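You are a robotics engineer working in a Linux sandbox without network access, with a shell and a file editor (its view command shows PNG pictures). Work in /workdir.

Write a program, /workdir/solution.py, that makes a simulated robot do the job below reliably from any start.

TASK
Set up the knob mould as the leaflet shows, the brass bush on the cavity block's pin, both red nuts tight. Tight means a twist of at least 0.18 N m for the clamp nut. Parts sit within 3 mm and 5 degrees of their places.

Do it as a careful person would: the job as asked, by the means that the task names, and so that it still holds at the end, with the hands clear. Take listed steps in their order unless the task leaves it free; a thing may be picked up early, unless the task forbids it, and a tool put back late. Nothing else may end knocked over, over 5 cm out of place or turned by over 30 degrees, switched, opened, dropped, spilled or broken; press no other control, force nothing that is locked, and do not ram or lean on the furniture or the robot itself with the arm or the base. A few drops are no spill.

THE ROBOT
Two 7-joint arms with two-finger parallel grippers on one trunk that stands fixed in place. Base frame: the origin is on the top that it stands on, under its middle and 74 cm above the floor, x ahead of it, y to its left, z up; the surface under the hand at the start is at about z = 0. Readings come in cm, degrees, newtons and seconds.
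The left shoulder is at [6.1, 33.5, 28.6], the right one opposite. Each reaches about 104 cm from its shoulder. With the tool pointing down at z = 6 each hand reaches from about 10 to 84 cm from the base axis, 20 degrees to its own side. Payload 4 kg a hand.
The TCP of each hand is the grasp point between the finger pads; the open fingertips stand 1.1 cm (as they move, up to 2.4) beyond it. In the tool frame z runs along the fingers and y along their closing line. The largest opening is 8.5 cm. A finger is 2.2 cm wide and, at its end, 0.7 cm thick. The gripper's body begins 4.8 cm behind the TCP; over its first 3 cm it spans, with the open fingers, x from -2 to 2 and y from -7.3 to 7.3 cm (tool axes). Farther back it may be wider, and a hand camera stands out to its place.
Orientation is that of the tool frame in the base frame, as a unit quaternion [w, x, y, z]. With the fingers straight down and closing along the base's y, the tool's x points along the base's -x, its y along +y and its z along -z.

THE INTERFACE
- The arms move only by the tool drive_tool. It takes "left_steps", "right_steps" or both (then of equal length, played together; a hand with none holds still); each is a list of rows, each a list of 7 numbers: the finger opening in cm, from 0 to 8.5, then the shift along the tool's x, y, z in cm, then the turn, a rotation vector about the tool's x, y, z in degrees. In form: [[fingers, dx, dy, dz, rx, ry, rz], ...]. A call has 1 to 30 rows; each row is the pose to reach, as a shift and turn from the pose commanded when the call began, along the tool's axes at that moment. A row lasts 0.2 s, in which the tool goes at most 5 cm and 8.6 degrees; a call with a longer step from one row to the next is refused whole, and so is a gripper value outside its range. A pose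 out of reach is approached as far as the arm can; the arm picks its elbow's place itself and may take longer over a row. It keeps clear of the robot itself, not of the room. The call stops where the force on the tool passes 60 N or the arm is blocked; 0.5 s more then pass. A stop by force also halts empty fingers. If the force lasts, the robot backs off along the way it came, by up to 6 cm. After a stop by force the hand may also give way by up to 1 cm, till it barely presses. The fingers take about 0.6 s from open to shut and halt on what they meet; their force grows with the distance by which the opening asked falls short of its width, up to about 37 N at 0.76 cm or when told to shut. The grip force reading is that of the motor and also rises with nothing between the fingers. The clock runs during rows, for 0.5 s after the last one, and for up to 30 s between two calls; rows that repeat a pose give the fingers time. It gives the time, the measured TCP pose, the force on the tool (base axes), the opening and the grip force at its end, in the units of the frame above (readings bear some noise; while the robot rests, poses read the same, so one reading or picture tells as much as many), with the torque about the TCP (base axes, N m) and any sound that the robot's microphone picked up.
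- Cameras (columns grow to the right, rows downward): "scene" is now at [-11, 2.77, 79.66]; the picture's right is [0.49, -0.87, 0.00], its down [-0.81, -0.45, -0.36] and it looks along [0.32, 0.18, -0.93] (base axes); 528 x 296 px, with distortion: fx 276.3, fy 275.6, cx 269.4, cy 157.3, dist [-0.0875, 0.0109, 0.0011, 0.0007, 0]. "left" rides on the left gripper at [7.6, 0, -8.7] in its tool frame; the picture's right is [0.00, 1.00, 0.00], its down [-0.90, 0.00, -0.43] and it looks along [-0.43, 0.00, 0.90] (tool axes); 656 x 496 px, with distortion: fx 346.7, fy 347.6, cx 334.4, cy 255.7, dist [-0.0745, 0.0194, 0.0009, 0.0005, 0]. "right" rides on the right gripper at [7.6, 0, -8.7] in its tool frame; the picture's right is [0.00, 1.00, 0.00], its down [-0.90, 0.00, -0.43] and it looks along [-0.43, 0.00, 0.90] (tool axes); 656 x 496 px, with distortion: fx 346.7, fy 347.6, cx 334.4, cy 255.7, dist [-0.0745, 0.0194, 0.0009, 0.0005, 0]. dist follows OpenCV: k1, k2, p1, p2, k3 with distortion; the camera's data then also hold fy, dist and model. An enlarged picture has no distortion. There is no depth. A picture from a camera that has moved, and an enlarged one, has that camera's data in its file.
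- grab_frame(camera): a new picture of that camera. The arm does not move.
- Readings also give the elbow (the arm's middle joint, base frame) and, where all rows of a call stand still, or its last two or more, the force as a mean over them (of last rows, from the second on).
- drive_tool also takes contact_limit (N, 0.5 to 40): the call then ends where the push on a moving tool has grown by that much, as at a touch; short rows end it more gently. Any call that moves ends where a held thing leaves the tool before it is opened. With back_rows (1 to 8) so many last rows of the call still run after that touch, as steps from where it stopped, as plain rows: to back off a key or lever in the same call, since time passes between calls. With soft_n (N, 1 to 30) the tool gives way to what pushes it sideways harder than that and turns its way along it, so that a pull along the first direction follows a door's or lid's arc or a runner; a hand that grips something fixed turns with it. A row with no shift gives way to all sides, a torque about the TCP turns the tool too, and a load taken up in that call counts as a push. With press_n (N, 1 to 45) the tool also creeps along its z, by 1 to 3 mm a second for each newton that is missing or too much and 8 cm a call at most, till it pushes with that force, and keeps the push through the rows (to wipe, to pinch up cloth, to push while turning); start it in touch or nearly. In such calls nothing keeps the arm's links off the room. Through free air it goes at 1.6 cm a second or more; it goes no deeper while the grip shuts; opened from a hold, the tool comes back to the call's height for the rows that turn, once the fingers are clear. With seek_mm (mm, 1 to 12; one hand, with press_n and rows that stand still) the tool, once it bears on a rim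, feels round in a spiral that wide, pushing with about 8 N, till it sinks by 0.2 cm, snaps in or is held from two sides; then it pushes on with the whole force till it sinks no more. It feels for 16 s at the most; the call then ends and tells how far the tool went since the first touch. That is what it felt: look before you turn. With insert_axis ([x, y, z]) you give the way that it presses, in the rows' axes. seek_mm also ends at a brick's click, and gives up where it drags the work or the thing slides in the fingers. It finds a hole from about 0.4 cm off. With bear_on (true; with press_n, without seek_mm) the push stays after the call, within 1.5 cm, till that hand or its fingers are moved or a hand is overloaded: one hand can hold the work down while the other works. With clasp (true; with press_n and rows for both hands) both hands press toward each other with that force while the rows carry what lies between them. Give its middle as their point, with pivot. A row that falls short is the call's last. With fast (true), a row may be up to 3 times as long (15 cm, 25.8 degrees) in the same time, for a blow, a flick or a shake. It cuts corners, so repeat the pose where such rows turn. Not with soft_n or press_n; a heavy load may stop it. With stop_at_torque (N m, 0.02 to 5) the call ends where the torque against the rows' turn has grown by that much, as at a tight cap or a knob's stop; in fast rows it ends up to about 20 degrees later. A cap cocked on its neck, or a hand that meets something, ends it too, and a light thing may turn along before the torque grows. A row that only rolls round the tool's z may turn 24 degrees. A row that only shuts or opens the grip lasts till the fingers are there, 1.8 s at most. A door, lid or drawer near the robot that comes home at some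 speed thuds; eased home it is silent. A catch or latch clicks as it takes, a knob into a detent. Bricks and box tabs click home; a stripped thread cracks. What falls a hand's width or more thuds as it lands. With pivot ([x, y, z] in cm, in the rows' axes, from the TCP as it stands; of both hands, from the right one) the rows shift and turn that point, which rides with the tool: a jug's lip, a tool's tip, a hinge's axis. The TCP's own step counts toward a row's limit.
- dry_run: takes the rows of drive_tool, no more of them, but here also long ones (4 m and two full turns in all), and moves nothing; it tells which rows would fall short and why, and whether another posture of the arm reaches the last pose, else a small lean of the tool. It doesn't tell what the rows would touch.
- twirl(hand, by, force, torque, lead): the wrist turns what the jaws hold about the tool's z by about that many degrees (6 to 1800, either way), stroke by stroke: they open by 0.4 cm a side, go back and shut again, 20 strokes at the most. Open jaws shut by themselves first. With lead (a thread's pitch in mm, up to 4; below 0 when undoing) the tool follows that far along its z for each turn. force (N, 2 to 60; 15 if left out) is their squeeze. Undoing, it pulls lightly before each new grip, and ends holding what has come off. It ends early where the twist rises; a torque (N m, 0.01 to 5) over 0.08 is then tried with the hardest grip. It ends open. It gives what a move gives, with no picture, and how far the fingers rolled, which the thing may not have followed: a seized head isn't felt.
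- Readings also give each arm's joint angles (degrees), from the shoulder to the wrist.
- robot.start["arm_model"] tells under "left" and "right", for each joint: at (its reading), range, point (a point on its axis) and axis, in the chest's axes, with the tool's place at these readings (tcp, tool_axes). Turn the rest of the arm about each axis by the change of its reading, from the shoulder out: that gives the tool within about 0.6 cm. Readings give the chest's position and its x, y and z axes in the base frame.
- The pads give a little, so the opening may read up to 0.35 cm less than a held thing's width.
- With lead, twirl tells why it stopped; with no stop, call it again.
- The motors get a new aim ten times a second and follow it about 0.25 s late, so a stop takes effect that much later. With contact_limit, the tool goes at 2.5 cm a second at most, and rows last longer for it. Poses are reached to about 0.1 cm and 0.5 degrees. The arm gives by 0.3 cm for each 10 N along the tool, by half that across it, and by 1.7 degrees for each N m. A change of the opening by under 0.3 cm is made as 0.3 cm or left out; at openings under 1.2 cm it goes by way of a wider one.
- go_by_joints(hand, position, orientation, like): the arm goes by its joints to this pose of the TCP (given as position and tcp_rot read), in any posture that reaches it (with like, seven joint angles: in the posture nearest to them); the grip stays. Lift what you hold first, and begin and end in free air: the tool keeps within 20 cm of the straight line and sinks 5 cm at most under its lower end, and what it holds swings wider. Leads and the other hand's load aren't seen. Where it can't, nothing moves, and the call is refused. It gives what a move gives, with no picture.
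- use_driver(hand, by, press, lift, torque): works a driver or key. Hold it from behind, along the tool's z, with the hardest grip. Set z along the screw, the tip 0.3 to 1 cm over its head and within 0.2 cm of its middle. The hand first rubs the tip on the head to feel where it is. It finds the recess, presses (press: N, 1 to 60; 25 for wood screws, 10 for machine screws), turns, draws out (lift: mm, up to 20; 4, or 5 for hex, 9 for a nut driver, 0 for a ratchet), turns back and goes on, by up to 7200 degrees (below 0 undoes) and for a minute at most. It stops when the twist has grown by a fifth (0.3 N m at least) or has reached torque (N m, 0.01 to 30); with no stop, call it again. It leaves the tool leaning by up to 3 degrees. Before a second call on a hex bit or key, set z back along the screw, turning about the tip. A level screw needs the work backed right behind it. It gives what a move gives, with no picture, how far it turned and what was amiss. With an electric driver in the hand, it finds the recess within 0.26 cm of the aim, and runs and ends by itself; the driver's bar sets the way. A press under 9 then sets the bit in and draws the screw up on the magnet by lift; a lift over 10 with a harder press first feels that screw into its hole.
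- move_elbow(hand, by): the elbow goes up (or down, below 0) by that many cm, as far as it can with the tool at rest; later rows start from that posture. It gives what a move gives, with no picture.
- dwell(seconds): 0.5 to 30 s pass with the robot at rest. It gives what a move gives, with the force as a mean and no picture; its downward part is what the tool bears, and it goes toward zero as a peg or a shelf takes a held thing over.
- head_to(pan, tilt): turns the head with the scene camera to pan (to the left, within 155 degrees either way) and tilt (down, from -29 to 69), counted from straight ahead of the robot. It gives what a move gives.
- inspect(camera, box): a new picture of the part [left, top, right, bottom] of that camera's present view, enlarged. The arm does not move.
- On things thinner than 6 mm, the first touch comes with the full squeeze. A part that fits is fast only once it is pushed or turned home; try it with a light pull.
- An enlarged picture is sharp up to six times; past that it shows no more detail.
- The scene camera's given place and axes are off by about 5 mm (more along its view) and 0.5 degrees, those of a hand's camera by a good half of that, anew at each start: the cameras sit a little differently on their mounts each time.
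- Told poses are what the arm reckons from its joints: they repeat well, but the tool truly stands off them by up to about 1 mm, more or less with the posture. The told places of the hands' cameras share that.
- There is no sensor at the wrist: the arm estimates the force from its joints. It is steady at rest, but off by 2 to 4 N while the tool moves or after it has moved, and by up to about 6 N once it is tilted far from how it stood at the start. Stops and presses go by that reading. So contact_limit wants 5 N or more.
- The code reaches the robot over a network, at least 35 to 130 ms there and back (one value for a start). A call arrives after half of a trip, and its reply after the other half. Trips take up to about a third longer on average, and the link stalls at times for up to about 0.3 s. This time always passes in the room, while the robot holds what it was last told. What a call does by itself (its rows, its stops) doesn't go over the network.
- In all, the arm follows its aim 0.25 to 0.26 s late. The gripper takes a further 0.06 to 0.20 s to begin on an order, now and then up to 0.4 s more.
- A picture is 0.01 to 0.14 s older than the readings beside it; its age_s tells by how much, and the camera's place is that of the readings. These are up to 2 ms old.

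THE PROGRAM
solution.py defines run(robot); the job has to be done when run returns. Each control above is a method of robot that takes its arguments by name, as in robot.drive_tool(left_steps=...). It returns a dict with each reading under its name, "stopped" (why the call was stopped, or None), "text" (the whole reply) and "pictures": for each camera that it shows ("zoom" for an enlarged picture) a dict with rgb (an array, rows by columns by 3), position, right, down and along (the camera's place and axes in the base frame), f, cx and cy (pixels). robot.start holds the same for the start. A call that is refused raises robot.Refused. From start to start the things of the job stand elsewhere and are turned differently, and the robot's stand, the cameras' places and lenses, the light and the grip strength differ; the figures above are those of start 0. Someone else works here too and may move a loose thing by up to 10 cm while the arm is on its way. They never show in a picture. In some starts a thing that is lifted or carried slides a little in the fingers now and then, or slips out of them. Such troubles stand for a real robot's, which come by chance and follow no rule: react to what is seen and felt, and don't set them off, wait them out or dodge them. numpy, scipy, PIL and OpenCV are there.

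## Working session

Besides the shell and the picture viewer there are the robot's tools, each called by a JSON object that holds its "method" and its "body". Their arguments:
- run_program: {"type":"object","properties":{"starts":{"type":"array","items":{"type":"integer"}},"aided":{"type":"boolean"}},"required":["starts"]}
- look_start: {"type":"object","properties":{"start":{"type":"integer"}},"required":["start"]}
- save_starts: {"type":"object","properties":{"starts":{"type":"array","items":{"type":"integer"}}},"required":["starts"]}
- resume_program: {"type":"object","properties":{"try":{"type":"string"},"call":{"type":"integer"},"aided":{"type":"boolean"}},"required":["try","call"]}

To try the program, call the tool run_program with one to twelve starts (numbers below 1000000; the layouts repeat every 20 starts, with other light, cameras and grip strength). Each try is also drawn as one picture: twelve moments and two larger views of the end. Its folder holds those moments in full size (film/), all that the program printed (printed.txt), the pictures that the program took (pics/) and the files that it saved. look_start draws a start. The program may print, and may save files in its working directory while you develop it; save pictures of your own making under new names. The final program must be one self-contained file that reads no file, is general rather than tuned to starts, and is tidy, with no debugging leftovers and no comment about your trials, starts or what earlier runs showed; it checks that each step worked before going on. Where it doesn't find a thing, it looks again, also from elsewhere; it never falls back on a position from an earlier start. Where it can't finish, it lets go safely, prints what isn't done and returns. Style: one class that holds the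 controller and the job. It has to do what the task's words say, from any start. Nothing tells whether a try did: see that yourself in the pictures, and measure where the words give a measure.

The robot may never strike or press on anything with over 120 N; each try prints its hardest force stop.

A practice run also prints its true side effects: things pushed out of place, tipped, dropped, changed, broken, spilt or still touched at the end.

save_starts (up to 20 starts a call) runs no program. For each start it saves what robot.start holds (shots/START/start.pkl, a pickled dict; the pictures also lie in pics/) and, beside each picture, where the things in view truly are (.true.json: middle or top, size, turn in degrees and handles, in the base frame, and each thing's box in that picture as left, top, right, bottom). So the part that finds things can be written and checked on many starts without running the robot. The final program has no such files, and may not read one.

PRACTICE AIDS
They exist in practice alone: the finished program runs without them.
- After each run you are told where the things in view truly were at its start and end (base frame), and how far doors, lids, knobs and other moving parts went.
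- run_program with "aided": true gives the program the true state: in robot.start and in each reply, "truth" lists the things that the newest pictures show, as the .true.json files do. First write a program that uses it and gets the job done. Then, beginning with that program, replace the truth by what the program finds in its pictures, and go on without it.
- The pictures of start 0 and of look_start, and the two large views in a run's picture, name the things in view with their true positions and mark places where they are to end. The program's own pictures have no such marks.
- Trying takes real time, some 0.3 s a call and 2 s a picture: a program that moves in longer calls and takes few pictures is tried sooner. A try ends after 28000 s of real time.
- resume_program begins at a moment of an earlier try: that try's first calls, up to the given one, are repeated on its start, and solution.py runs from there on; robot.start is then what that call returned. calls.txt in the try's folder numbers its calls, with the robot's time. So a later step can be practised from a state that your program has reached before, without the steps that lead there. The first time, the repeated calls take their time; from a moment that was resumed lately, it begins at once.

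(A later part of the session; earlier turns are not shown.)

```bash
        w, x, y, z = self.reading[hand + '_tcp_rot']
        return frame(self.reading[hand + '_position'], Rotation.from_quat([x, y, z, w]).as_matrix())

    def width(self):
        return self.reading[self.hand + '_gripper_width']

    def path_through(self, hand, stops):
        return path(hand, [self.pose(hand)] + stops, -SIDES[hand] * self.reading[hand + '_joint angles'][6])

    def drive(self, rows, **options):
        """Plays rows of a shift and a turn; tells why they were stopped, or None."""
        steps = [[float(value) for value in (self.opening[self.hand], *row)] for row in rows]
        self.reading.update(self.robot.drive_tool(**{self.hand + '_steps': steps}, **options))
        return self.reading['stopped']

    def follow(self, poses, **options):
        for first in range(0, len(poses), 20):
            base = inverse(poses[first - 1] if first else self.pose())
            moves = [base @ pose for pose in poses[first:first + 20]]
            if self.drive([(*move[:3, 3], *rotvec(move[:3, :3])) for move in moves], **options):
                return self.reading['stopped']
        return None

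    def move(self, *stops):
        """Goes through free air by these stops, and checks that it got there."""
        for limit in (2.5, 0.25):
            stopped = self.follow(self.path_through(self.hand, list(stops)))
            if stopped:
                raise RuntimeError(f'the {self.hand} arm was stopped: {stopped}')
            miss = apart(self.pose(), stops[-1]) + np.linalg.norm(rotvec(self.pose()[:3, :3].T @ stops[-1][:3, :3])) / 12
            if miss < 0.25:
                return
            if miss > limit:
                raise RuntimeError(f'the {self.hand} arm fell short')
            stops = stops[-1:]

    def feel(self, goal, force, pace=0.3):
        """Goes straight toward the goal till it meets that force; tells whether it did."""
        start = self.pose()
        shares = np.linspace(0, 1, math.ceil(apart(start, goal) / pace) + 2)[1:]
        turn = rotvec(goal[:3, :3] @ start[:3, :3].T)
        return self.follow([frame(start[:3, 3] + share * (goal[:3, 3] - start[:3, 3]), rot(share * turn) @ start[:3, :3])
                            for share in shares], contact_limit=force)

    def open_to(self, opening):
        if opening != self.opening[self.hand]:
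            self.opening[self.hand] = opening
            self.drive([np.zeros(6)])

    def carried_points(self, hand):
        points = hand_points(round(self.reading[hand + '_gripper_width'], 1))
        if self.load and hand == self.hand:
            return np.vstack([points, apply(self.load.pose, body_points(self.load.kind)[::3])])
        return points

    def raised(self, hand, pose):
        """The pose lifted so that the hand and its load pass over everything on the table."""
        lowest = min(apply(pose, points)[:, 2].min() for points in (self.carried_points(hand), [[0, 0, 2.4]]))
        return shifted(pose, max(0.0, SAFE_HEIGHT - lowest) * UP)

    def rise(self):
        self.move(self.raised(self.hand, self.pose()))

    def route(self, hand, goal, onward=()):
        """Stops that lead clear of everything to the goal, from where the arm can go onward; None if there are none."""
        start = self.pose(hand)
        up, over = self.raised(hand, start), self.raised(hand, goal)
        strip = [frame([np.clip(pose[0, 3], 29, 33), pose[1, 3], max(pose[2, 3], 14.0)], pose[:3, :3]) for pose in (up, over)]
        near = np.linalg.norm(start[:2, 3] - goal[:2, 3]) < 5 and between(start[:3, 0], goal[:3, 0]) < 10
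        for stops in [[goal]] * bool(near) + [[up, over, goal], [up, *strip, over, goal]]:
            poses = self.path_through(hand, stops)
            aloft = [pose for pose in poses if min(apart(pose, start), apart(pose, goal)) > 0.5]
            if all(27 < posture(hand, pose).distance < 68.5 for pose in aloft) and not (
                    aloft and crowding(aloft, self.carried_points(hand)[::2], self.obstacles()) == math.inf):
                if self.reaches(hand, self.path_through(hand, stops + list(onward))):
                    return stops
        return None

    def reaches(self, hand, poses):
        """Whether the arm can follow these poses, by its own reckoning."""
        base, rows, turn = inverse(self.pose(hand)), [], np.zeros(3)
        for pose in poses[::-max(2, math.ceil(len(poses) / 28))][::-1]:
            move = base @ pose
            short = rotvec(move[:3, :3])
            turn = min(short, short * (1 - 360 / max(np.linalg.norm(short), 1e-6)), key=lambda way: np.linalg.norm(way - turn))
            rows.append([float(value) for value in (self.opening[hand], *move[:3, 3], *turn)])
        try:
            return 'every row is in reach' in self.robot.dry_run(**{hand + '_steps': rows})['text']
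        except self.robot.Refused:
            return False

    def choose(self, options, obstacles):
        """The cheapest of these options that its arm can carry out, with its stops; None if there is none.

        An option has a hand, a cost, the poses it goes through, and the points that have to stay clear there."""
        queue = []
        for index, option in enumerate(options):
            hand, last = option.hand, option.poses[-1]
            cost = option.cost + max(strain(hand, pose) for pose in option.poses)
            cost += between(self.pose(hand)[:3, 0], last[:3, 0]) / 200 + 0.8 * (hand != self.hand)
            cost += 2 * sum(apart(last, miss.tool) < 12 and between(last[:3, 0], miss.tool[:3, 0]) < 50 for miss in self.misses)
            if cost < math.inf:
                heapq.heappush(queue, (cost, index, False))
        asked = 0
        while queue and asked < 25:
            cost, index, weighed = heapq.heappop(queue)
            option = options[index]
            if not weighed:
                cost += crowding(option.poses, option.points, obstacles)
                if cost < math.inf:
                    heapq.heappush(queue, (cost, index, True))
                continue
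            asked += 1
            option.stops = self.route(option.hand, option.poses[0], option.poses[1:])
            if option.stops:
                return option
        return None

    def go(self, goal):
        stops = self.route(self.hand, goal)
        if not stops:
            raise RuntimeError(f'no way is clear for the {self.hand} arm')
        self.move(*stops)

    def park(self):
        """Takes the hand aside, out of the head's view and the other arm's way."""
        side = SIDES[self.hand]
        rest = frame([34, 46 * side, 33], pointing_down(-90 * side))
        if apart(self.pose(), rest) > 1:
            self.rise()
            here = self.pose()
            aloft = frame([np.clip(here[0, 3], 29, 36), here[1, 3], max(here[2, 3], 30.0)], here[:3, :3])
            self.move(*(self.board is not None and self.route(self.hand, rest) or [aloft, rest]))

    def use(self, hand):
        if hand != self.hand:
            self.park()
            self.hand = hand

    # ------------------------------------------------------------ what is known of the table

    def seated(self):
        return [(self.mould.pose @ step.seat, SHAPES[step.kind].solids) for step in self.placed]

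    def things(self, but=None):
        """The mould and the parts as (pose, solids)."""
        things = [(part.pose, SHAPES[part.kind].solids) for part in self.parts if part is not but]
        if self.mould is not but and self.mould is not None and not self.mould.held:
            things.append((self.mould.pose, SHAPES['bolster'].solids))
        return things + (self.seated() if self.mould and not self.mould.held else [])

    def floors(self, but=None):
        return [('board', self.board)] + [(thing.kind.replace('closed mould', 'bolster'), thing.pose)
                                          for thing in self.parts + [self.mould]
                                          if thing and thing.kind in BLOCKS and thing is not but]

    def furniture(self):
        leaflet = self.board @ frame([16.3, 0, 0], rot([0, 35, 0]))
        return [(self.board, FIXTURES), (np.eye(4), TRUNK + [rod(5.0, 0, 70)]), (leaflet, [box(5, 36, 0, 34, 5)])]

    def obstacles(self):
        surfaces = [(np.eye(4), [box(200, 200, -20, -0.25)]), (self.board, [box(14.0, 33.0, -20, BOARD_TOP - 0.25)])]
        return self.things() + self.furniture() + surfaces

    def may_be(self, kind, pose):
        """Whether a loose part may be there: it is no print on the leaflet, is not in its seat, and is no known mistake."""
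        middle = middle_of(kind, pose)
        seats = [middle_of(kind, self.mould.pose @ step.seat) for step in self.placed if step.kind == kind]
        misses = [miss for miss in self.misses if miss.kind == kind and np.linalg.norm((miss.place - middle)[:2]) < 1.5]
        return (apply(inverse(self.board), middle)[0] < 16.3 and len(misses) < 3
                and all(np.linalg.norm((seat - middle)[:2]) > 3.2 for seat in seats))

    # ------------------------------------------------------------ looking

    def window(self, camera, pose, points):
        """The box of the camera's picture that holds these points."""
        lens = self.lenses[camera]
        local = apply(inverse(pose), points)
        flat = np.clip(local[:, :2] / np.maximum(local[:, 2:], 1.0), -1.2, 1.2)
        at = flat * (1 + lens['dist'][0] * (flat ** 2).sum(1, keepdims=True)) * lens['f'] + [lens['cx'], lens['cy']]
        limit = np.array(lens['rgb'].shape[1::-1]) - 1
        return np.clip(at.min(0), 0, limit - 40), np.clip(at.max(0), 40, limit)

    def enlarged(self, camera, low, high):
        return self.robot.inspect(camera=camera, box=[int(value) for value in (*low, *high)])['pictures']['zoom']

    def look(self, kind, pose, margin):
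        """An enlarged view from the hand of a part at this pose and of that margin round it."""
        camera = self.pose() @ self.mounts[self.hand]
        points = apply(pose, body_points(kind))
        points = np.vstack([points + sign * margin * camera[:3, axis] for sign in (-1, 1) for axis in (0, 1)])
        picture = self.enlarged(self.hand, *self.window(self.hand, camera, points))
        view = make_view(picture['rgb'], picture['f'], (picture['cx'], picture['cy']),
                         camera_pose(picture) @ self.corrections[self.hand])
        view = reduced(view, 60 / scale_at(view, middle_of(kind, pose)))
        view.screens = [(self.pose(), finger_solids(self.width()))]
        return view

    def survey(self):
        """Finds the board, the mould and the loose parts from the head, with both arms aside."""
        for hand in sorted(SIDES, key=lambda hand: hand != self.hand) + [self.hand]:
            self.use(hand)
        self.park()
        self.robot.head_to(pan=0, tilt=66)
        self.lenses['scene'] = self.robot.grab_frame(camera='scene')['pictures']['scene']
        corners = [[x, y, 0] for x in AREA[:2] for y in (0.85 * AREA[2], 0.85 * AREA[3])]
        cuts = np.linspace(*self.window('scene', camera_pose(self.lenses['scene']), corners), 4)
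        view = plan_view([self.enlarged('scene', (cuts[i, 0], cuts[j, 1]), (cuts[i + 1, 0], cuts[j + 1, 1]))
                          for i in range(3) for j in range(3)], AREA, 14)
        board = find_board(view, AREA)
        if support('board', view, board) < 0.4:
            raise RuntimeError('the board is not in view')
        if self.scene_shift is not None:
            shift = (self.board[:3, 3] - board[:3, 3]) if apart(self.board, board) < 2 else self.scene_shift
            view.pose, board = shifted(view.pose, shift), shifted(board, shift)
        self.board = board
        view.screens = [(np.eye(4), TRUNK)]
        self.parts = []
        self.take_stock(view, AREA)

    def take_stock(self, view, area, thorough=False):
        """Adds what a plan view shows to what is known. If thorough, it also looks on top of the big parts."""
        covers = [(self.board, FIXTURES + [LABEL, box(20, 60, 0, 0, 36.3)]), (np.eye(4), TRUNK)]
        if not thorough or self.mould is None:
            kind = self.mould.kind if self.mould else 'bolster'
            for found in find_parts(view, area, {kind: 1}, [('board', self.board)], covers, self.may_be):
                self.note_mould(found.pose)
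        if self.mould:
            covers += [(self.mould.pose, STUD_RODS if thorough else SHAPES['bolster'].solids)] + self.seated()
        covers += [(part.pose, SHAPES[part.kind].solids) for part in self.parts if not thorough or part.kind not in BLOCKS]
        wanted = collections.Counter(step.kind for step in STEPS[len(self.placed):])
        wanted.subtract(part.kind for part in self.parts + [self.load] if part)
        wanted = {kind: wanted[kind] for kind in LEAST_SUPPORT if wanted[kind] > 0}
        self.parts += find_parts(view, area, wanted, self.floors(), covers, self.may_be)

    def note_mould(self, pose):
        """Takes a rough pose of the mould, unless it only bears out the exact one."""
        if self.mould is None:
            self.mould = SimpleNamespace(kind='bolster', pose=pose, exact=False, held=False)
        if not self.mould.held:
            if pose[:3, 0] @ self.mould.pose[:3, 0] < 0:
                pose = pose @ frame(axes=rot(180 * UP))
            if apart(pose, self.mould.pose) > 0.6 or between(pose[:3, 0], self.mould.pose[:3, 0]) > 2.5:
                self.mould.pose, self.mould.exact = pose, False

    def viewpoint(self, place, hands, aside=(0, 0), roll=None, height=0.0):
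        """Takes one of the hands to where its camera sees the place; aside is the place's offset in the tool's axes."""
        options = []
        for hand, azimuth, lean in itertools.product(hands, range(0, 360, 15), ((0, 0), (0, 22), (0, -22), (22, 0), (-22, 0))):
            axes = pointing_down(azimuth) @ rot([*lean, 0])
            tool = frame(place - axes @ [*aside, 0], axes)
            tool = tool @ frame((self.raised(hand, tool)[2, 3] - tool[2, 3] + height) / axes[2, 2] * UP)
            turn = 0 if roll is None else abs(wrap(azimuth - posture(hand, tool).bearing - roll)) / 20
            options.append(SimpleNamespace(hand=hand, cost=3 * any(lean) + turn, poses=[tool], points=self.carried_points(hand)))
        option = self.choose(options, self.furniture())
        if not option:
            raise RuntimeError('no hand can look there')
        self.use(option.hand)
        if not self.load:
            self.open_to(max(self.opening[self.hand], 6.0))
        self.move(*option.stops)

    def missed(self, thing):
        self.misses.append(SimpleNamespace(kind=thing.kind, place=middle_of(thing.kind, thing.pose), tool=self.pose()))
        return RuntimeError(f'the {thing.kind} is not where it was seen')

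    def see(self, thing, more_screens=()):
        """Measures the mould or a loose part with the hand's camera; gives the view."""
        view = self.look(thing.kind, thing.pose, 1.5 if thing.kind in BLOCKS else 2.5)
        fingers = view.screens
        view.screens = fingers + list(more_screens) + [item for item in self.things(but=thing)
                                                       if item[1] is not SHAPES['upper half'].solids or thing is not self.mould]
        if self.load:
            view.screens.append((self.pose() @ self.load.pose, SHAPES[self.load.kind].solids))
        floors = [('board', self.board)] if thing is self.mould else self.floors(but=thing)
        pose, score = recognise(thing.kind, view, thing.pose, 2.0, floors)
        self.log('see', thing, pose, score, view)
        if score < LEAST_SUPPORT[thing.kind] - 0.08:
            raise self.missed(thing)
        if tilt(pose) < 3 and thing.kind not in BLOCKS:
            pose = displaced(thing.kind, pose, [0, 0, 0, *swing(pose[:3, 2], UP)])
        thing.pose, view.screens = pose, fingers
        return view

    def see_load(self):
        """Measures how the part lies between the fingers."""
        kind = self.load.kind
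        if abs(self.width() - GRIPS[kind][0]) > 0.35:
            raise RuntimeError(f'the {kind} has slipped')
        view = self.look(kind, self.pose() @ self.load.pose, 1.2)
        view.pose = inverse(self.pose()) @ view.pose
        view.screens = [(np.eye(4), finger_solids(self.width()))]
        pose, score = find_in_hand(kind, view, self.load.pose)
        self.log('load', self.load, pose, score, view)
        if score > 0.3:
            self.load.pose = pose

    def calibrate(self):
        """Finds how the hand's camera truly sits on its mount, from views of the mould from all round."""
        self.corrections[self.hand] = np.eye(4)
        rough, sightings = self.mould.pose, []
        rolls = [-135, -45, 45, 135][::1 if SIDES[self.hand] * self.reading[self.hand + '_joint angles'][6] > 0 else -1]
        for roll, aside in zip(rolls, ((0, 3.5), (0, -3.5), (2.5, 0), (-2.5, 0))):
            self.viewpoint(apply(self.mould.pose, PLATE * UP), [self.hand], aside, roll, 1.5)
            view = self.see(self.mould)
            sightings.append((view.pose, refine(self.mould.kind, view, self.mould.pose, [1, 1, 1, 3, 3, 3], (0.2, 0.12, 0.07, 0.04))))
        level = self.stands_firm(sightings[-1][1], 2.5)
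        correction, pose, error = solve_mount(sightings, BOARD_TOP if level else None)
        self.log('cal', level, np.r_[correction[:3, 3], rotvec(correction[:3, :3])].round(2), round(error, 3))
        if error > 0.2:
            raise RuntimeError('the views of the bolster disagree')
        self.corrections[self.hand], self.mould.pose, self.mould.exact = correction, pose, True
        if level:
            self.calibrated.add(self.hand)
        if self.scene_shift is None and apart(rough, pose) < 2:
            self.scene_shift = (middle_of('bolster', pose) - middle_of('bolster', rough)) * [1, 1, 0]
            self.board = shifted(self.board, self.scene_shift)
            for part in self.parts:
                part.pose = shifted(part.pose, self.scene_shift)

    def search(self, kind):
        """Looks over the table with the hands' cameras for a part that the head doesn't see."""
        spots = [np.array([x, y, 0.0]) for x in (9, 26, 43) for y in (-36, -18, 0, 18, 36)]
        for spot in [self.last_seen] + sorted(spots, key=lambda spot: np.linalg.norm(spot - self.last_seen)):
            try:
                self.viewpoint(spot * [1, 1, 0], list(SIDES), height=6.0)
            except RuntimeError:
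                continue
            area = (spot[0] - 12, spot[0] + 12, spot[1] - 12, spot[1] + 12)
            corners = [[x, y, 0] for x in area[:2] for y in area[2:]]
            picture = self.enlarged(self.hand, *self.window(self.hand, self.pose() @ self.mounts[self.hand], corners))
            view = plan_view([picture], area, 14)
            view.pose = camera_pose(picture) @ self.corrections[self.hand] @ inverse(camera_pose(picture)) @ view.pose
            view.screens = [(self.pose(), finger_solids(self.width())), (np.eye(4), TRUNK)]
            self.take_stock(view, area, thorough=True)
            if any(thing and thing.kind == kind for thing in self.parts + [self.mould]):
                return
        raise RuntimeError(f'the {kind} is nowhere to be seen')

    # ------------------------------------------------------------ picking up and putting down

    def plan_grasp(self, thing, hands):
        width = GRIPS[thing.kind][0]
        top = apply(thing.pose, body_points(thing.kind))[:, 2].max()
        options = []
        for cost, tool, pose in grasps(thing.kind, thing.pose, self.floors(but=thing)):
            back = (top + 1.0 - apply(tool, [[-1.1, 0, 2.4], [1.1, 0, 2.4]])[:, 2].min()) / -tool[2, 2]
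            approach = [tool @ frame(-share * back * UP) for share in (1, 0.6, 0.3, 0)]
            for hand, (extra, spare) in itertools.product(hands, ((0, 1.6), (0.7, 0.8))):
                opening = round(min(width + spare, 8.5), 1)
                options.append(SimpleNamespace(hand=hand, cost=cost + extra, poses=approach, part=pose, opening=opening,
                                               points=hand_points(opening)))
        options = [option for option in options
                   if strain(option.hand, shifted(option.poses[-1], (SAFE_HEIGHT - 1) * UP)) < math.inf]
        return self.choose(options, self.obstacles())

    def pick(self, thing):
        """Grasps the mould or a loose part and lifts it."""
        self.last_seen = middle_of(thing.kind, thing.pose)
        plan = self.plan_grasp(thing, list(SIDES))
        for looks in range(6):
            if not plan:
                raise RuntimeError(f'the fingers have no room at the {thing.kind}')
            self.use(plan.hand)
            standoff = plan.poses[0]
            if thing is not self.mould and self.hand not in self.calibrated:
                self.calibrate()
            elif looks > 1 and apart(self.pose(), standoff) < 0.5 and between(self.pose()[:3, 0], standoff[:3, 0]) < 5:
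                break
            self.open_to(plan.opening)
            self.go(standoff if looks else self.raised(self.hand, standoff))
            self.see(thing)
            plan = self.plan_grasp(thing, list(SIDES))
        else:
            raise RuntimeError(f'the {thing.kind} looks different each time')
        self.open_to(plan.opening)
        self.move(plan.poses[0])
        if self.feel(plan.poses[-1], 8) and apart(self.pose(), plan.poses[-1]) > 0.3:
            self.follow(self.path_through(self.hand, [plan.poses[0]]))
            raise self.missed(thing)
        self.open_to(0.0)
        self.log('grip', thing.kind, self.width(), round(between(self.pose()[:3, 2], -UP)))
        if abs(self.width() - GRIPS[thing.kind][0]) > 0.3:
            self.open_to(plan.opening)
            raise self.missed(thing)
        pose = inverse(self.pose()) @ plan.part
        self.load = SimpleNamespace(kind=thing.kind, pose=shifted(pose, [0, -middle_of(thing.kind, pose)[1], 0]))
        self.mould.held = thing is self.mould
        self.parts = [part for part in self.parts if part is not thing]
        self.rise()
        self.see_load()

    def release(self):
        self.open_to(round(min(GRIPS[self.load.kind][0] + 1.2, 8.5), 1))
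        self.load, self.mould.held = None, False

    def stands_firm(self, pose, slant=1.5):
        """Whether the bolster at this pose lies level, with all its feet on the board."""
        feet = apply(pose, [[x, y, 0] for x in (-6.6, 6.6) for y in (-3.0, 3.0)])
        return tilt(pose) < slant and ground(feet, [('board', self.board)]).min() > 0

    def suits(self, pose):
        """Whether the mould can be set up at this pose: it stands firm, and both hands can turn over it."""
        studs = apply(pose, [(*stud, 0) for stud in STUDS])
        return self.stands_firm(pose) and (np.abs(studs[:, :2] - [30, 0]) < [11.5, 21]).all()

    def put_down(self):
        """Sets the load on a free spot of the board, upright if the hand can do that."""
        kind, held = self.load.kind, self.load.pose
        up = held[:3, 2] if between(held[:3, 2], -UP) < 56 else np.cross(held[:3, 2], np.cross(-UP, held[:3, 2]))
        axes = rot(swing(self.pose()[:3, :3] @ up, UP)) @ self.pose()[:3, :3]
        others = self.things() + self.furniture()
        opening = round(min(GRIPS[kind][0] + 1.2, 8.5), 1)
        options = []
        for x, y in itertools.product(np.arange(-10, 10.1, 2), np.arange(-28, 28.1, 2)):
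            spot = apply(self.board, [x, y, BOARD_TOP])
            for turn in range(0, 360, 30):
                pose = resting(kind, rot(turn * UP) @ axes @ held[:3, :3], spot, BOARD_TOP)
                points = apply(pose, body_points(kind)[::7])
                room = min(distances(points, *other).min() for other in others)
                if room < 1.0 and kind not in BLOCKS:
                    break
                if room > 1.0 and (self.suits(pose) if self.mould.held else ground(points, [('board', self.board)]).min() > 0):
                    tool = pose @ inverse(held)
                    cost = max(5 - room, 0) + np.linalg.norm(spot - self.pose()[:3, 3]) / 12 + np.linalg.norm(spot - [29, 0, 0]) / 12
                    options.append(SimpleNamespace(hand=self.hand, cost=cost, part=pose, points=hand_points(opening),
                                                   poses=[self.raised(self.hand, tool), shifted(tool, 2.5 * UP), shifted(tool, 0.4 * UP)]))
        option = self.choose(options, self.obstacles())
        if not option:
            raise RuntimeError(f'there is no room to put the {kind} down')
        self.last_seen = middle_of(kind, option.part)
        self.move(*option.stops, option.poses[1])
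        self.see_load()
        pose = self.pose() @ self.load.pose
        turn = swing(pose[:3, 2], UP) if tilt(option.part) < 1 else np.zeros(3)
        pose = resting(kind, rot(turn) @ pose[:3, :3], middle_of(kind, option.part), BOARD_TOP)
        self.move(shifted(pose, 0.8 * UP) @ inverse(self.load.pose))
        self.feel(shifted(pose, -0.8 * UP) @ inverse(self.load.pose), 6 + 8 * (kind in BLOCKS), 0.15)
        if self.mould.held:
            self.mould.pose, self.mould.exact = pose, False
        else:
            self.parts.append(SimpleNamespace(kind=kind, pose=pose, score=1.0))
        self.release()
        self.rise()

    # ------------------------------------------------------------ the steps

    def see_mould(self, hands):
        """Measures the mould with one of the hands."""
        aside = (0, 9) if self.load and self.load.kind in BLOCKS else (0, 0)
        self.viewpoint(apply(self.mould.pose, PLATE * UP), hands, aside)
        if self.hand not in self.calibrated:
            self.calibrate()
        else:
            self.see(self.mould)
            self.mould.exact = True

    def ready_bolster(self):
        """The leaflet's first step: the bolster lies flat."""
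        if self.mould is None:
            self.search('bolster')
        for _ in range(3):
            if self.mould.held:
                self.put_down()
            if not self.mould.exact:
                self.see_mould([self.hand] if self.load else list(SIDES))
            if self.suits(self.mould.pose):
                return
            if self.load:
                self.put_down()
            self.pick(self.mould)
        raise RuntimeError('the bolster does not lie flat')

    def tool_at(self, step, height, spin=None):
        """The tool's pose that holds the load at that height over its seat, with the least turn or at that spin."""
        held = self.load.pose
        if spin is None:
            spin = rotvec((inverse(self.mould.pose) @ self.pose() @ held)[:3, :3])
            axes = rot(swing(rot(spin)[:, 2], UP)) @ rot(spin)
            spin = round(heading(axes[:, 0]) / 180) * 180 if step.kind in BLOCKS else heading(axes[:, 0])
        return self.mould.pose @ step.seat @ frame(height * UP, rot(spin * UP)) @ inverse(held)

    def height_of_load(self, step):
        return (inverse(self.mould.pose @ step.seat) @ self.pose() @ self.load.pose)[2, 3]

    def insert(self, step):
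        """Brings the load to its seat and lets go; tells whether that was possible as it is held."""
        self.last_seen = self.mould.pose[:3, 3]
        if step.kind in BLOCKS:
            self.see_mould([self.hand])
        points = hand_points(round(GRIPS[step.kind][0] + 1.2, 1))
        options = []
        for spin in range(0, 360, 180 if step.kind in BLOCKS else 15):
            poses = [self.tool_at(step, height, spin) for height in (step.depth + 0.7, step.depth / 2 + 0.3, 0.5)]
            options.append(SimpleNamespace(hand=self.hand, cost=0, poses=[self.raised(self.hand, poses[0])] + poses, points=points))
        option = self.choose(options, self.obstacles())
        if not option:
            return False
        self.move(*option.stops)
        for attempt in range(4):
            if step.kind not in BLOCKS:
                self.see(self.mould)
            self.see_load()
            self.move(self.tool_at(step, step.depth + 0.7))
            self.see_load()
            self.move(self.tool_at(step, step.depth + 0.4))
            self.feel(self.tool_at(step, -0.5), 10, 0.25)
            self.log('in', step.kind, round(self.height_of_load(step), 2), self.reading[self.hand + '_ft_force'])
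            if self.height_of_load(step) < step.depth - 0.33:
                break
            self.rise()
        else:
            return False
        if step.kind != 'clamp nut' and self.height_of_load(step) > 0.08:
            self.feel(shifted(self.pose(), -(self.height_of_load(step) + 1.3) * UP), 34, 0.2)
            self.log('push', step.kind, round(self.height_of_load(step), 2), self.reading[self.hand + '_ft_force'])
        self.release()
        self.placed.append(step)
        self.rise()
        return True

    def height_in_seat(self, step):
        """Looks how far the step's part stands proud of its seat; None if it isn't there."""
        centre = apply(self.mould.pose, step.seat[:3, 3])
        for roll in (None, 80, -80):
            if roll is not None or np.linalg.norm((self.pose()[:3, 3] - centre)[:2]) > 3 or self.pose()[2, 2] > -0.95:
                self.viewpoint(centre, [self.hand], roll=roll)
            self.open_to(max(self.opening[self.hand], 6.0))
            view = self.see(self.mould)
            view.screens += [(self.mould.pose, SHAPES['bolster'].solids[:1 if step.kind in BLOCKS else 3])] + [
                item for item, other in zip(self.seated(), self.placed) if other is not step]
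            pose, score = find_in_seat(step.kind, view, self.mould.pose @ step.seat, step.depth + 0.3)
            local = inverse(self.mould.pose @ step.seat) @ pose
            self.log('seat', step, pose, score, view, local)
            if score > 0.4 and np.linalg.norm(local[:2, 3]) < 0.25 and tilt(local) < 5:
                return local[2, 3]
        return None

    def over_seat(self, step, height, opening):
        """Takes the hand along the seat's axis till its fingertips are that high over the seat."""
        options = []
        for spin in range(0, 360, 15):
            tool = self.mould.pose @ step.seat @ frame((height + fingertip(opening)) * UP, pointing_down(spin))
            options.append(SimpleNamespace(hand=self.hand, cost=0, poses=[self.raised(self.hand, tool), tool], points=hand_points(opening)))
        option = self.choose(options, self.furniture() + [(self.mould.pose, STUD_RODS)])
        if not option:
            raise RuntimeError(f'the hand cannot get at the {step.kind}')
        self.open_to(opening)
        self.move(*option.stops)
        if self.feel(option.poses[-1], 8) and apart(self.pose(), option.poses[-1]) > 0.6:
            raise RuntimeError(f'something is in the way at the {step.kind}')

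    def press_home(self, step, proud):
        """Presses on the part with the fingertips."""
        self.over_seat(step, proud + size(step.kind)[1] + 0.4, 1.25 if step.kind == 'brass bush' else 0.0)
        self.drive([np.zeros(6)] * 15, press_n=45)
        self.drive([[0, 0, -4.5, 0, 0, 0]])
        self.rise()

    def tighten(self, step, proud):
        """Runs the nut down its stud; tells whether the twist has risen to the torque asked for."""
        width, height = GRIPS[step.kind]
        self.over_seat(step, proud + height + fingertip(width) - fingertip(4.0) + 0.05, 4.0)
        for _ in range(5):
            self.reading.update(self.robot.twirl(hand=self.hand, by=1440, force=15, torque=NUT_TORQUE, lead=NUT_LEAD))
            self.log('twirl', self.reading['text'])
            tight = 'rose to the torque' in self.reading['text']
            tips = (inverse(self.mould.pose @ step.seat) @ self.pose())[2, 3] - fingertip(width)
            if tight or tips < 0.2:
                break
        self.open_to(4.4)
        self.rise()
        return tight

    def secure(self, step):
        """Sees to it that the placed part is home, and a nut tight."""
        tight = step.kind != 'clamp nut'
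        for attempt in range(5):
            proud = self.height_in_seat(step)
            if proud is None:
                self.placed.pop()
                raise RuntimeError(f'the {step.kind} is not in its seat')
            if tight and proud < (0.15 if attempt == 0 else 0.24):
                return
            if step.kind == 'clamp nut':
                tight = self.tighten(step, proud)
            else:
                self.press_home(step, proud)
        raise RuntimeError(f'the {step.kind} does not go home')

    def fit(self, step, retry):
        """Carries out one step of the leaflet, from wherever an earlier try of it has left off."""
        self.ready_bolster()
        if retry and not self.load and not any(step is other for other in self.placed):
            self.see_mould(list(SIDES))
            self.placed.append(step)
            if self.height_in_seat(step) is None:
                self.placed.pop()
        for _ in range(4):
            if any(step is other for other in self.placed):
                break
            if not self.load:
                if not any(part.kind == step.kind for part in self.parts):
                    self.search(step.kind)
                self.pick(max((part for part in self.parts if part.kind == step.kind), key=lambda part: part.score))
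            if not self.insert(step):
                self.put_down()
        else:
            raise RuntimeError(f'the {step.kind} does not go in')
        self.secure(step)
        if step.kind == 'upper half':
            self.mould.kind = 'closed mould'

    def recover(self):
        """After a setback: lets go of nothing that is still held, draws back and looks at the table anew."""
        if self.load and self.width() < 0.6 * GRIPS[self.load.kind][0]:
            self.last_seen = self.pose()[:3, 3]
            self.load, self.mould.held = None, False
        self.survey()

    def finish(self):
        """Puts down what is still held and takes the hands away."""
        for action in (lambda: self.load and self.put_down(), self.park):
            try:
                action()
            except (RuntimeError, self.robot.Refused) as trouble:
                print(f'While clearing away: {trouble}.')

    def run(self):
        for number, step in enumerate(STEPS):
            for attempt in range(TRIES):
                try:
                    if attempt or not number:
                        self.recover()
                    self.fit(step, attempt > 0)
                    print(f'The {step.kind} is in place.')
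                    break
                except (RuntimeError, self.robot.Refused) as trouble:
                    print(f'Setback: {trouble}.')
            else:
                self.finish()
                print('Not done: ' + ', '.join(left.kind for left in STEPS[number:]) + '.')
                return
        self.finish()
        print('The mould is set up.')

    def log(self, *values):
        pass


def run(robot):
    MouldSetter(robot).run()
E
cat >> find.py <<'E'


def find_in_hand(kind, view, near):
    """The pose of a part that may have slid or swung between the fingers, in the tool's frame, and its support."""
    coarse = reduced(view, 14 / scale_at(view, near[:3, 3]))
    starts = [displaced(kind, near, [x, 0, z, 0, turn, 0])
              for x in np.arange(-0.6, 0.7, 0.15) for z in (-0.3, 0, 0.3, 0.6, 0.9) for turn in range(-18, 19, 6)]
    starts = [near] + sorted(starts, key=lambda pose: -evidence(kind, coarse, pose))[:4]
    poses = [refine(kind, view, pose, [0.3, 0.08, 0.3, 1, 6, 1], (0.2, 0.12, 0.07, 0.04)) for pose in starts]
    best = max(poses, key=lambda pose: evidence(kind, view, pose) * (1.1 if pose is poses[0] else 1))
    return best, support(kind, view, best)


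def find_in_seat(kind, view, seat, depth):
    """The pose of a part that stands on the seat's axis, up to depth over it, and its support."""
    coarse = reduced(view, 20 / scale_at(view, seat[:3, 3]))
    start = max((seat @ frame(height * UP) for height in np.arange(-0.1, depth, 0.1)),
                key=lambda pose: evidence(kind, coarse, pose))
    pose = refine(kind, view, start, [0.015, 0.015, 0.3, 0.7, 0.7, 0.5], (0.12, 0.07, 0.04))
    return pose, support(kind, view, pose)


def solve_mount(sightings, level):
    """How a camera sits off its told place, from (told camera pose, bolster pose) as seen from several sides.

    level is the height at which the bolster lies flat, or None. Also gives its pose and the error that is left."""
    corners = np.array([[x, y, PLATE] for x in (-5.0, 5.0) for y in (-3.0, 3.0)])
    first = sightings[0][1]

    def errors(values):
        pose = first @ twist(values[6:])
        true = apply(pose, corners)
        misses = [apply(camera @ twist(values[:6]) @ inverse(camera) @ seen, corners) - true for camera, seen in sightings]
        flat = np.zeros(4) if level is None else true[:, 2] - level - PLATE
        return np.r_[np.ravel(misses) / 0.08, values[:6] / 0.3, flat / 0.02]

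    values = least_squares(errors, np.zeros(12)).x
    return twist(values[:6]), first @ twist(values[6:]), 0.08 * float(errors(values)[:12 * len(sightings)].std())
E
sed -i 's/^import functools/import collections\nimport functools\nimport heapq/; s/^from scipy.spatial/from scipy.optimize import least_squares\nfrom scipy.spatial/' geo.py
cat > debug.py <<'E'


# ---- dev only
import time as _time, traceback as _tb, pickle as _pk
_N={'mould bolster':'bolster','upper mould half':'upper half'}
class _Spy:
    def __init__(s,r): s.r=r; s.n=0; s.truth={}; s.start=r.start; s.Refused=r.Refused; s.pics=0
    def __getattr__(s,k):
        f=getattr(s.r,k)
        def g(**kw):
            s.n+=1; r=f(**kw)
            if k=='inspect': s.truth=r.get('truth') or []; s.pics+=1
            if k=='dry_run' and 'every row' not in r['text']: print('   #%d dry:'%s.n,r['text'][:150].replace('\n',' '))
            elif r.get('stopped') and 'contact_limit' not in kw: print('   #%d stopped:'%s.n,r['stopped'])
            for l in r['text'].split('\n'):
                if 'sound' in l[:12] or 'heard' in l: print('   #%d'%s.n,l[:120])
            return r
        return g
def _log(self,tag,*a):
    R=self.robot; head='  #%d t%.0f %s %s'%(R.n,self.reading['t'],self.hand[0],tag)
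    if tag in('see','load','seat'):
        th,pose,score,view=a[:4]; k=th.kind
        W=self.pose()@pose if tag=='load' else pose; m=middle_of(k,W)
        if k in('bolster','closed mould'): m=apply(W,[0,0,3.4])
        tr=[t for t in R.truth if _N.get(t['name'],t['name'])==k.replace('closed mould','bolster')]
        e=''
        if tr:
            t=min(tr,key=lambda t:np.linalg.norm(t['centre']-m)); e=' ERR %s tilt %s'%((m-t['centre']).round(2),t.get('tilt'))
        if tag=='load': x=' d %s %.1fdeg'%((middle_of(k,pose)-middle_of(k,th.pose)).round(2),between(pose[:3,2],th.pose[:3,2]))
        elif tag=='seat': x=' local %s %.1fdeg'%(a[4][:3,3].round(2),tilt(a[4]))
        else: x=' at %s tilt %.1f'%(m.round(2),tilt(W))
        print(head,k,'%.2f'%score+x+e)
        img=view.rgb.copy(); _,at,_,_=seen_edges(k,view,inverse(view.pose)@pose)
        for p in at: cv2.circle(img,(int(p[0]*16),int(p[1]*16)),14,(255,0,255),-1,cv2.LINE_AA,4)
        cv2.imwrite('o%03d_%s.jpg'%(R.n,tag),img[:,:,::-1])
    elif tag=='twirl':
        print(head,self.pose()[:3,3].round(2),[l[:130] for l in a[0].split('\n') if not l.startswith(('t:','left','right','chest','head'))])
    else: print(head,*a)
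MouldSetter.log=_log
_sv=MouldSetter.survey
def _survey(self):
    _sv(self); print('  #%d survey'%self.robot.n,' '.join('%s%s/%.2f/t%d'%(p.kind[:2],middle_of(p.kind,p.pose)[:2].round(1).tolist(),getattr(p,'score',1),tilt(p.pose)) for p in [self.mould]+self.parts if p))
MouldSetter.survey=_survey
def run(robot):
    t=_time.process_time(); s=_Spy(robot); MouldSetter(s).run(); print('calls',s.n,'pics',s.pics,'cpu %.0f'%(_time.process_time()-t))
E
cat > build.py <<'E'
import sys,re
out=''
for f in ('geo','shapes','vision','find','arm','job'):
    s=open('/workdir/dev/%s.py'%f).read()
    if f!='geo': s='\n\n'+s.split('\n',1)[1]
    out+=s
if 'final' in sys.argv:
    out=re.sub(r'\n    def log\(self, \*values\):\n        pass\n','',out)
    out=re.sub(r'^ *self\.log\(.*\n','',out,flags=re.M)
else: out+=open('/workdir/dev/debug.py').read()
open('/workdir/solution.py','w').write(out)
compile(out,'solution.py','exec'); print(out.count('\n'),'lines')
E
python3 build.py; python3 t3.py 0 13 14
```

```text
1451 lines
0 [0.1 0.4] B[ 0.  -0.1]  bo 0.87/0.0 up 0.92/0.1 ca 0.78/0.2!t4/21 sp 0.93/0.2 cl 0.95/0.1 cl 0.93/0.2 br 0.76/0.0 gu 0.80/0.1 gu 0.76/0.1 9s
13 [0.2 0.2] B[-0.  -0.1]  bo 0.83/0.1 up 0.87/0.3 ca 0.86/0.1 sp 0.90/0.2 cl 0.95/0.2 cl 0.94/0.1 br 0.89/0.0 gu 0.88/0.1 gu 0.84/0.0 gu 0.43/7.2!t90/0 8s
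14 [0.  0.3] B[ 0.  -0.2]  bo 0.74/0.0 up 0.85/0.3 ca 0.77/0.2 sp 0.90/0.3 cl 0.95/0.3 cl 0.94/0.3 br 0.95/0.1 gu 0.79/0.1 gu 0.74/0.1 8s
```

{"method": "run_program", "body": {"starts": [6], "aided": true}}

```text
start 6: the program ran to its end; ended at 1446 s after 2132 calls; force stops 0; side effects: none; picture: runs/015_start6/film.png
truly, at the start (base frame, cm): mould bolster middle [29.4, 11.0, 4.6], turned -90.0 degrees; guide pin middle [19.0, -4.5, 2.0], turned 24.0 degrees; guide pin middle [22.7, 7.5, 3.2], turned -48.0 degrees; cavity block middle [17.2, 20.1, 1.5], turned 49.0 degrees; brass bush middle [23.3, -7.0, 2.0], turned -142.0 degrees; upper mould half middle [37.4, 38.1, 2.6], turned 180.0 degrees; sprue bush middle [35.2, -10.5, 2.2], turned 135.0 degrees; clamp nut middle [38.8, 24.3, 1.9], turned -156.0 degrees; clamp nut middle [39.4, 13.7, 1.9], turned 98.0 degrees; mould kit board middle [35.9, 11.0, 1.2], turned -90.0 degrees; leaflet middle [63.3, 9.4, 13.3], turned -91.0 degrees; microfibre cloth middle [35.8, -36.3, 2.0], its own corners [[34.7, -34.8, 0.1], [30.3, -43.2, 0.1], [43.0, -37.7, 0.1], [42.3, -26.0, 0.1]], 22% lying open
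truly, at the end (base frame, cm): mould bolster middle [29.4, 11.0, 4.6], turned -90.0 degrees; guide pin middle [27.7, 14.4, 4.2], turned 130.0 degrees; guide pin middle [31.1, 7.6, 4.2], turned -177.0 degrees; cavity block middle [29.4, 11.0, 3.7], turned 19.0 degrees; brass bush middle [29.4, 11.0, 4.2], turned -142.0 degrees; upper mould half middle [29.4, 11.1, 4.8], turned 90.0 degrees; sprue bush middle [29.4, 11.0, 6.4], turned 134.0 degrees; clamp nut middle [28.2, 16.2, 7.6], turned -80.0 degrees; clamp nut middle [29.6, 13.9, 7.4], turned -101.0 degrees; microfibre cloth middle [35.8, -36.3, 2.0], its own corners [[34.7, -34.8, 0.1], [30.3, -43.2, 0.1], [43.0, -37.7, 0.1], [42.3, -26.0, 0.1]], 22% lying open
1 at its end (1 is at the shoulder); short by 3.8 cm and 6.0 degrees; another postu
   #2104 dry: left hand would fall short: row 11, 12, 13, 14, 15, 16, 17 (row 11: joint 1 at its end (1 is at the shoulder); short by 3.5 cm and 9.0 degrees; anothe
   #2105 dry: left hand would fall short: row 12, 13, 14, 15, 16, 17, 18 (row 12: joint 1 at its end (1 is at the shoulder); short by 4.8 cm and 14.0 degrees; anoth
   #2106 dry: left hand would fall short: row 8, 9, 10, 11, 12, 13 (row 8: joint 1 at its end (1 is at the shoulder); short by 3.9 cm and 6.0 degrees; another postu
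   #2107 dry: left hand would fall short: row 9, 10, 11, 12, 13, 14 (row 9: joint 1 at its end (1 is at the shoulder); short by 4.8 cm and 9.0 degrees; another post
   #2108 dry: left hand would fall short: row 12, 13, 14, 15, 16, 17, 18, 19 (row 12: joint 1 at its end (1 is at the shoulder); short by 1.4 cm and 4.0 degrees; an
   #2109 dry: left hand would fall short: row 13, 14, 15, 16, 17, 18, 19, 20 (row 13: joint 1 at its end (1 is at the shoulder); short by 2.8 cm and 9.0 degrees; an
   #2110 dry: left hand would fall short: row 9, 10, 11, 12 (row 9: joint 1 at its end (1 is at the shoulder); short by 4.5 cm and 0.0 degrees; another posture of t
   #2111 dry: left hand would fall short: row 9, 10, 11, 12 (row 9: joint 1 at its end (1 is at the shoulder); short by 7.6 cm and 2.0 degrees; another posture of t
   #2112 dry: left hand would fall short: row 10, 11, 12, 13 (row 10: joint 1 at its end (1 is at the shoulder); short by 5.8 cm and 2.0 degrees; another posture of
   #2113 dry: left hand would fall short: row 9, 10, 11, 12, 13 (row 9: joint 1 at its end (1 is at the shoulder); short by 3.7 cm and 2.0 degrees; another posture 
   #2114 dry: left hand would fall short: row 8, 9, 10, 11, 12, 13, 14 (row 8: joint 1 at its end (1 is at the shoulder); short by 2.9 cm and 2.0 degrees; another p
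   #2115 dry: left hand would fall short: row 10, 11, 12, 13 (row 10: joint 1 at its end (1 is at the shoulder); short by 4.5 cm and 2.0 degrees; another posture of
   #2116 dry: left hand would fall short: row 8, 9, 10, 11, 12, 13, 14 (row 8: joint 1 at its end (1 is at the shoulder); short by 2.6 cm and 3.0 degrees; another p
   #2117 dry: left hand would fall short: row 9, 10, 11, 12, 13 (row 9: joint 1 at its end (1 is at the shoulder); short by 3.8 cm and 4.0 degrees; another posture 
Setback: the clamp nut is nowhere to be seen.
Not done: clamp nut, clamp nut.
calls 2132 pics 448 cpu 160
```

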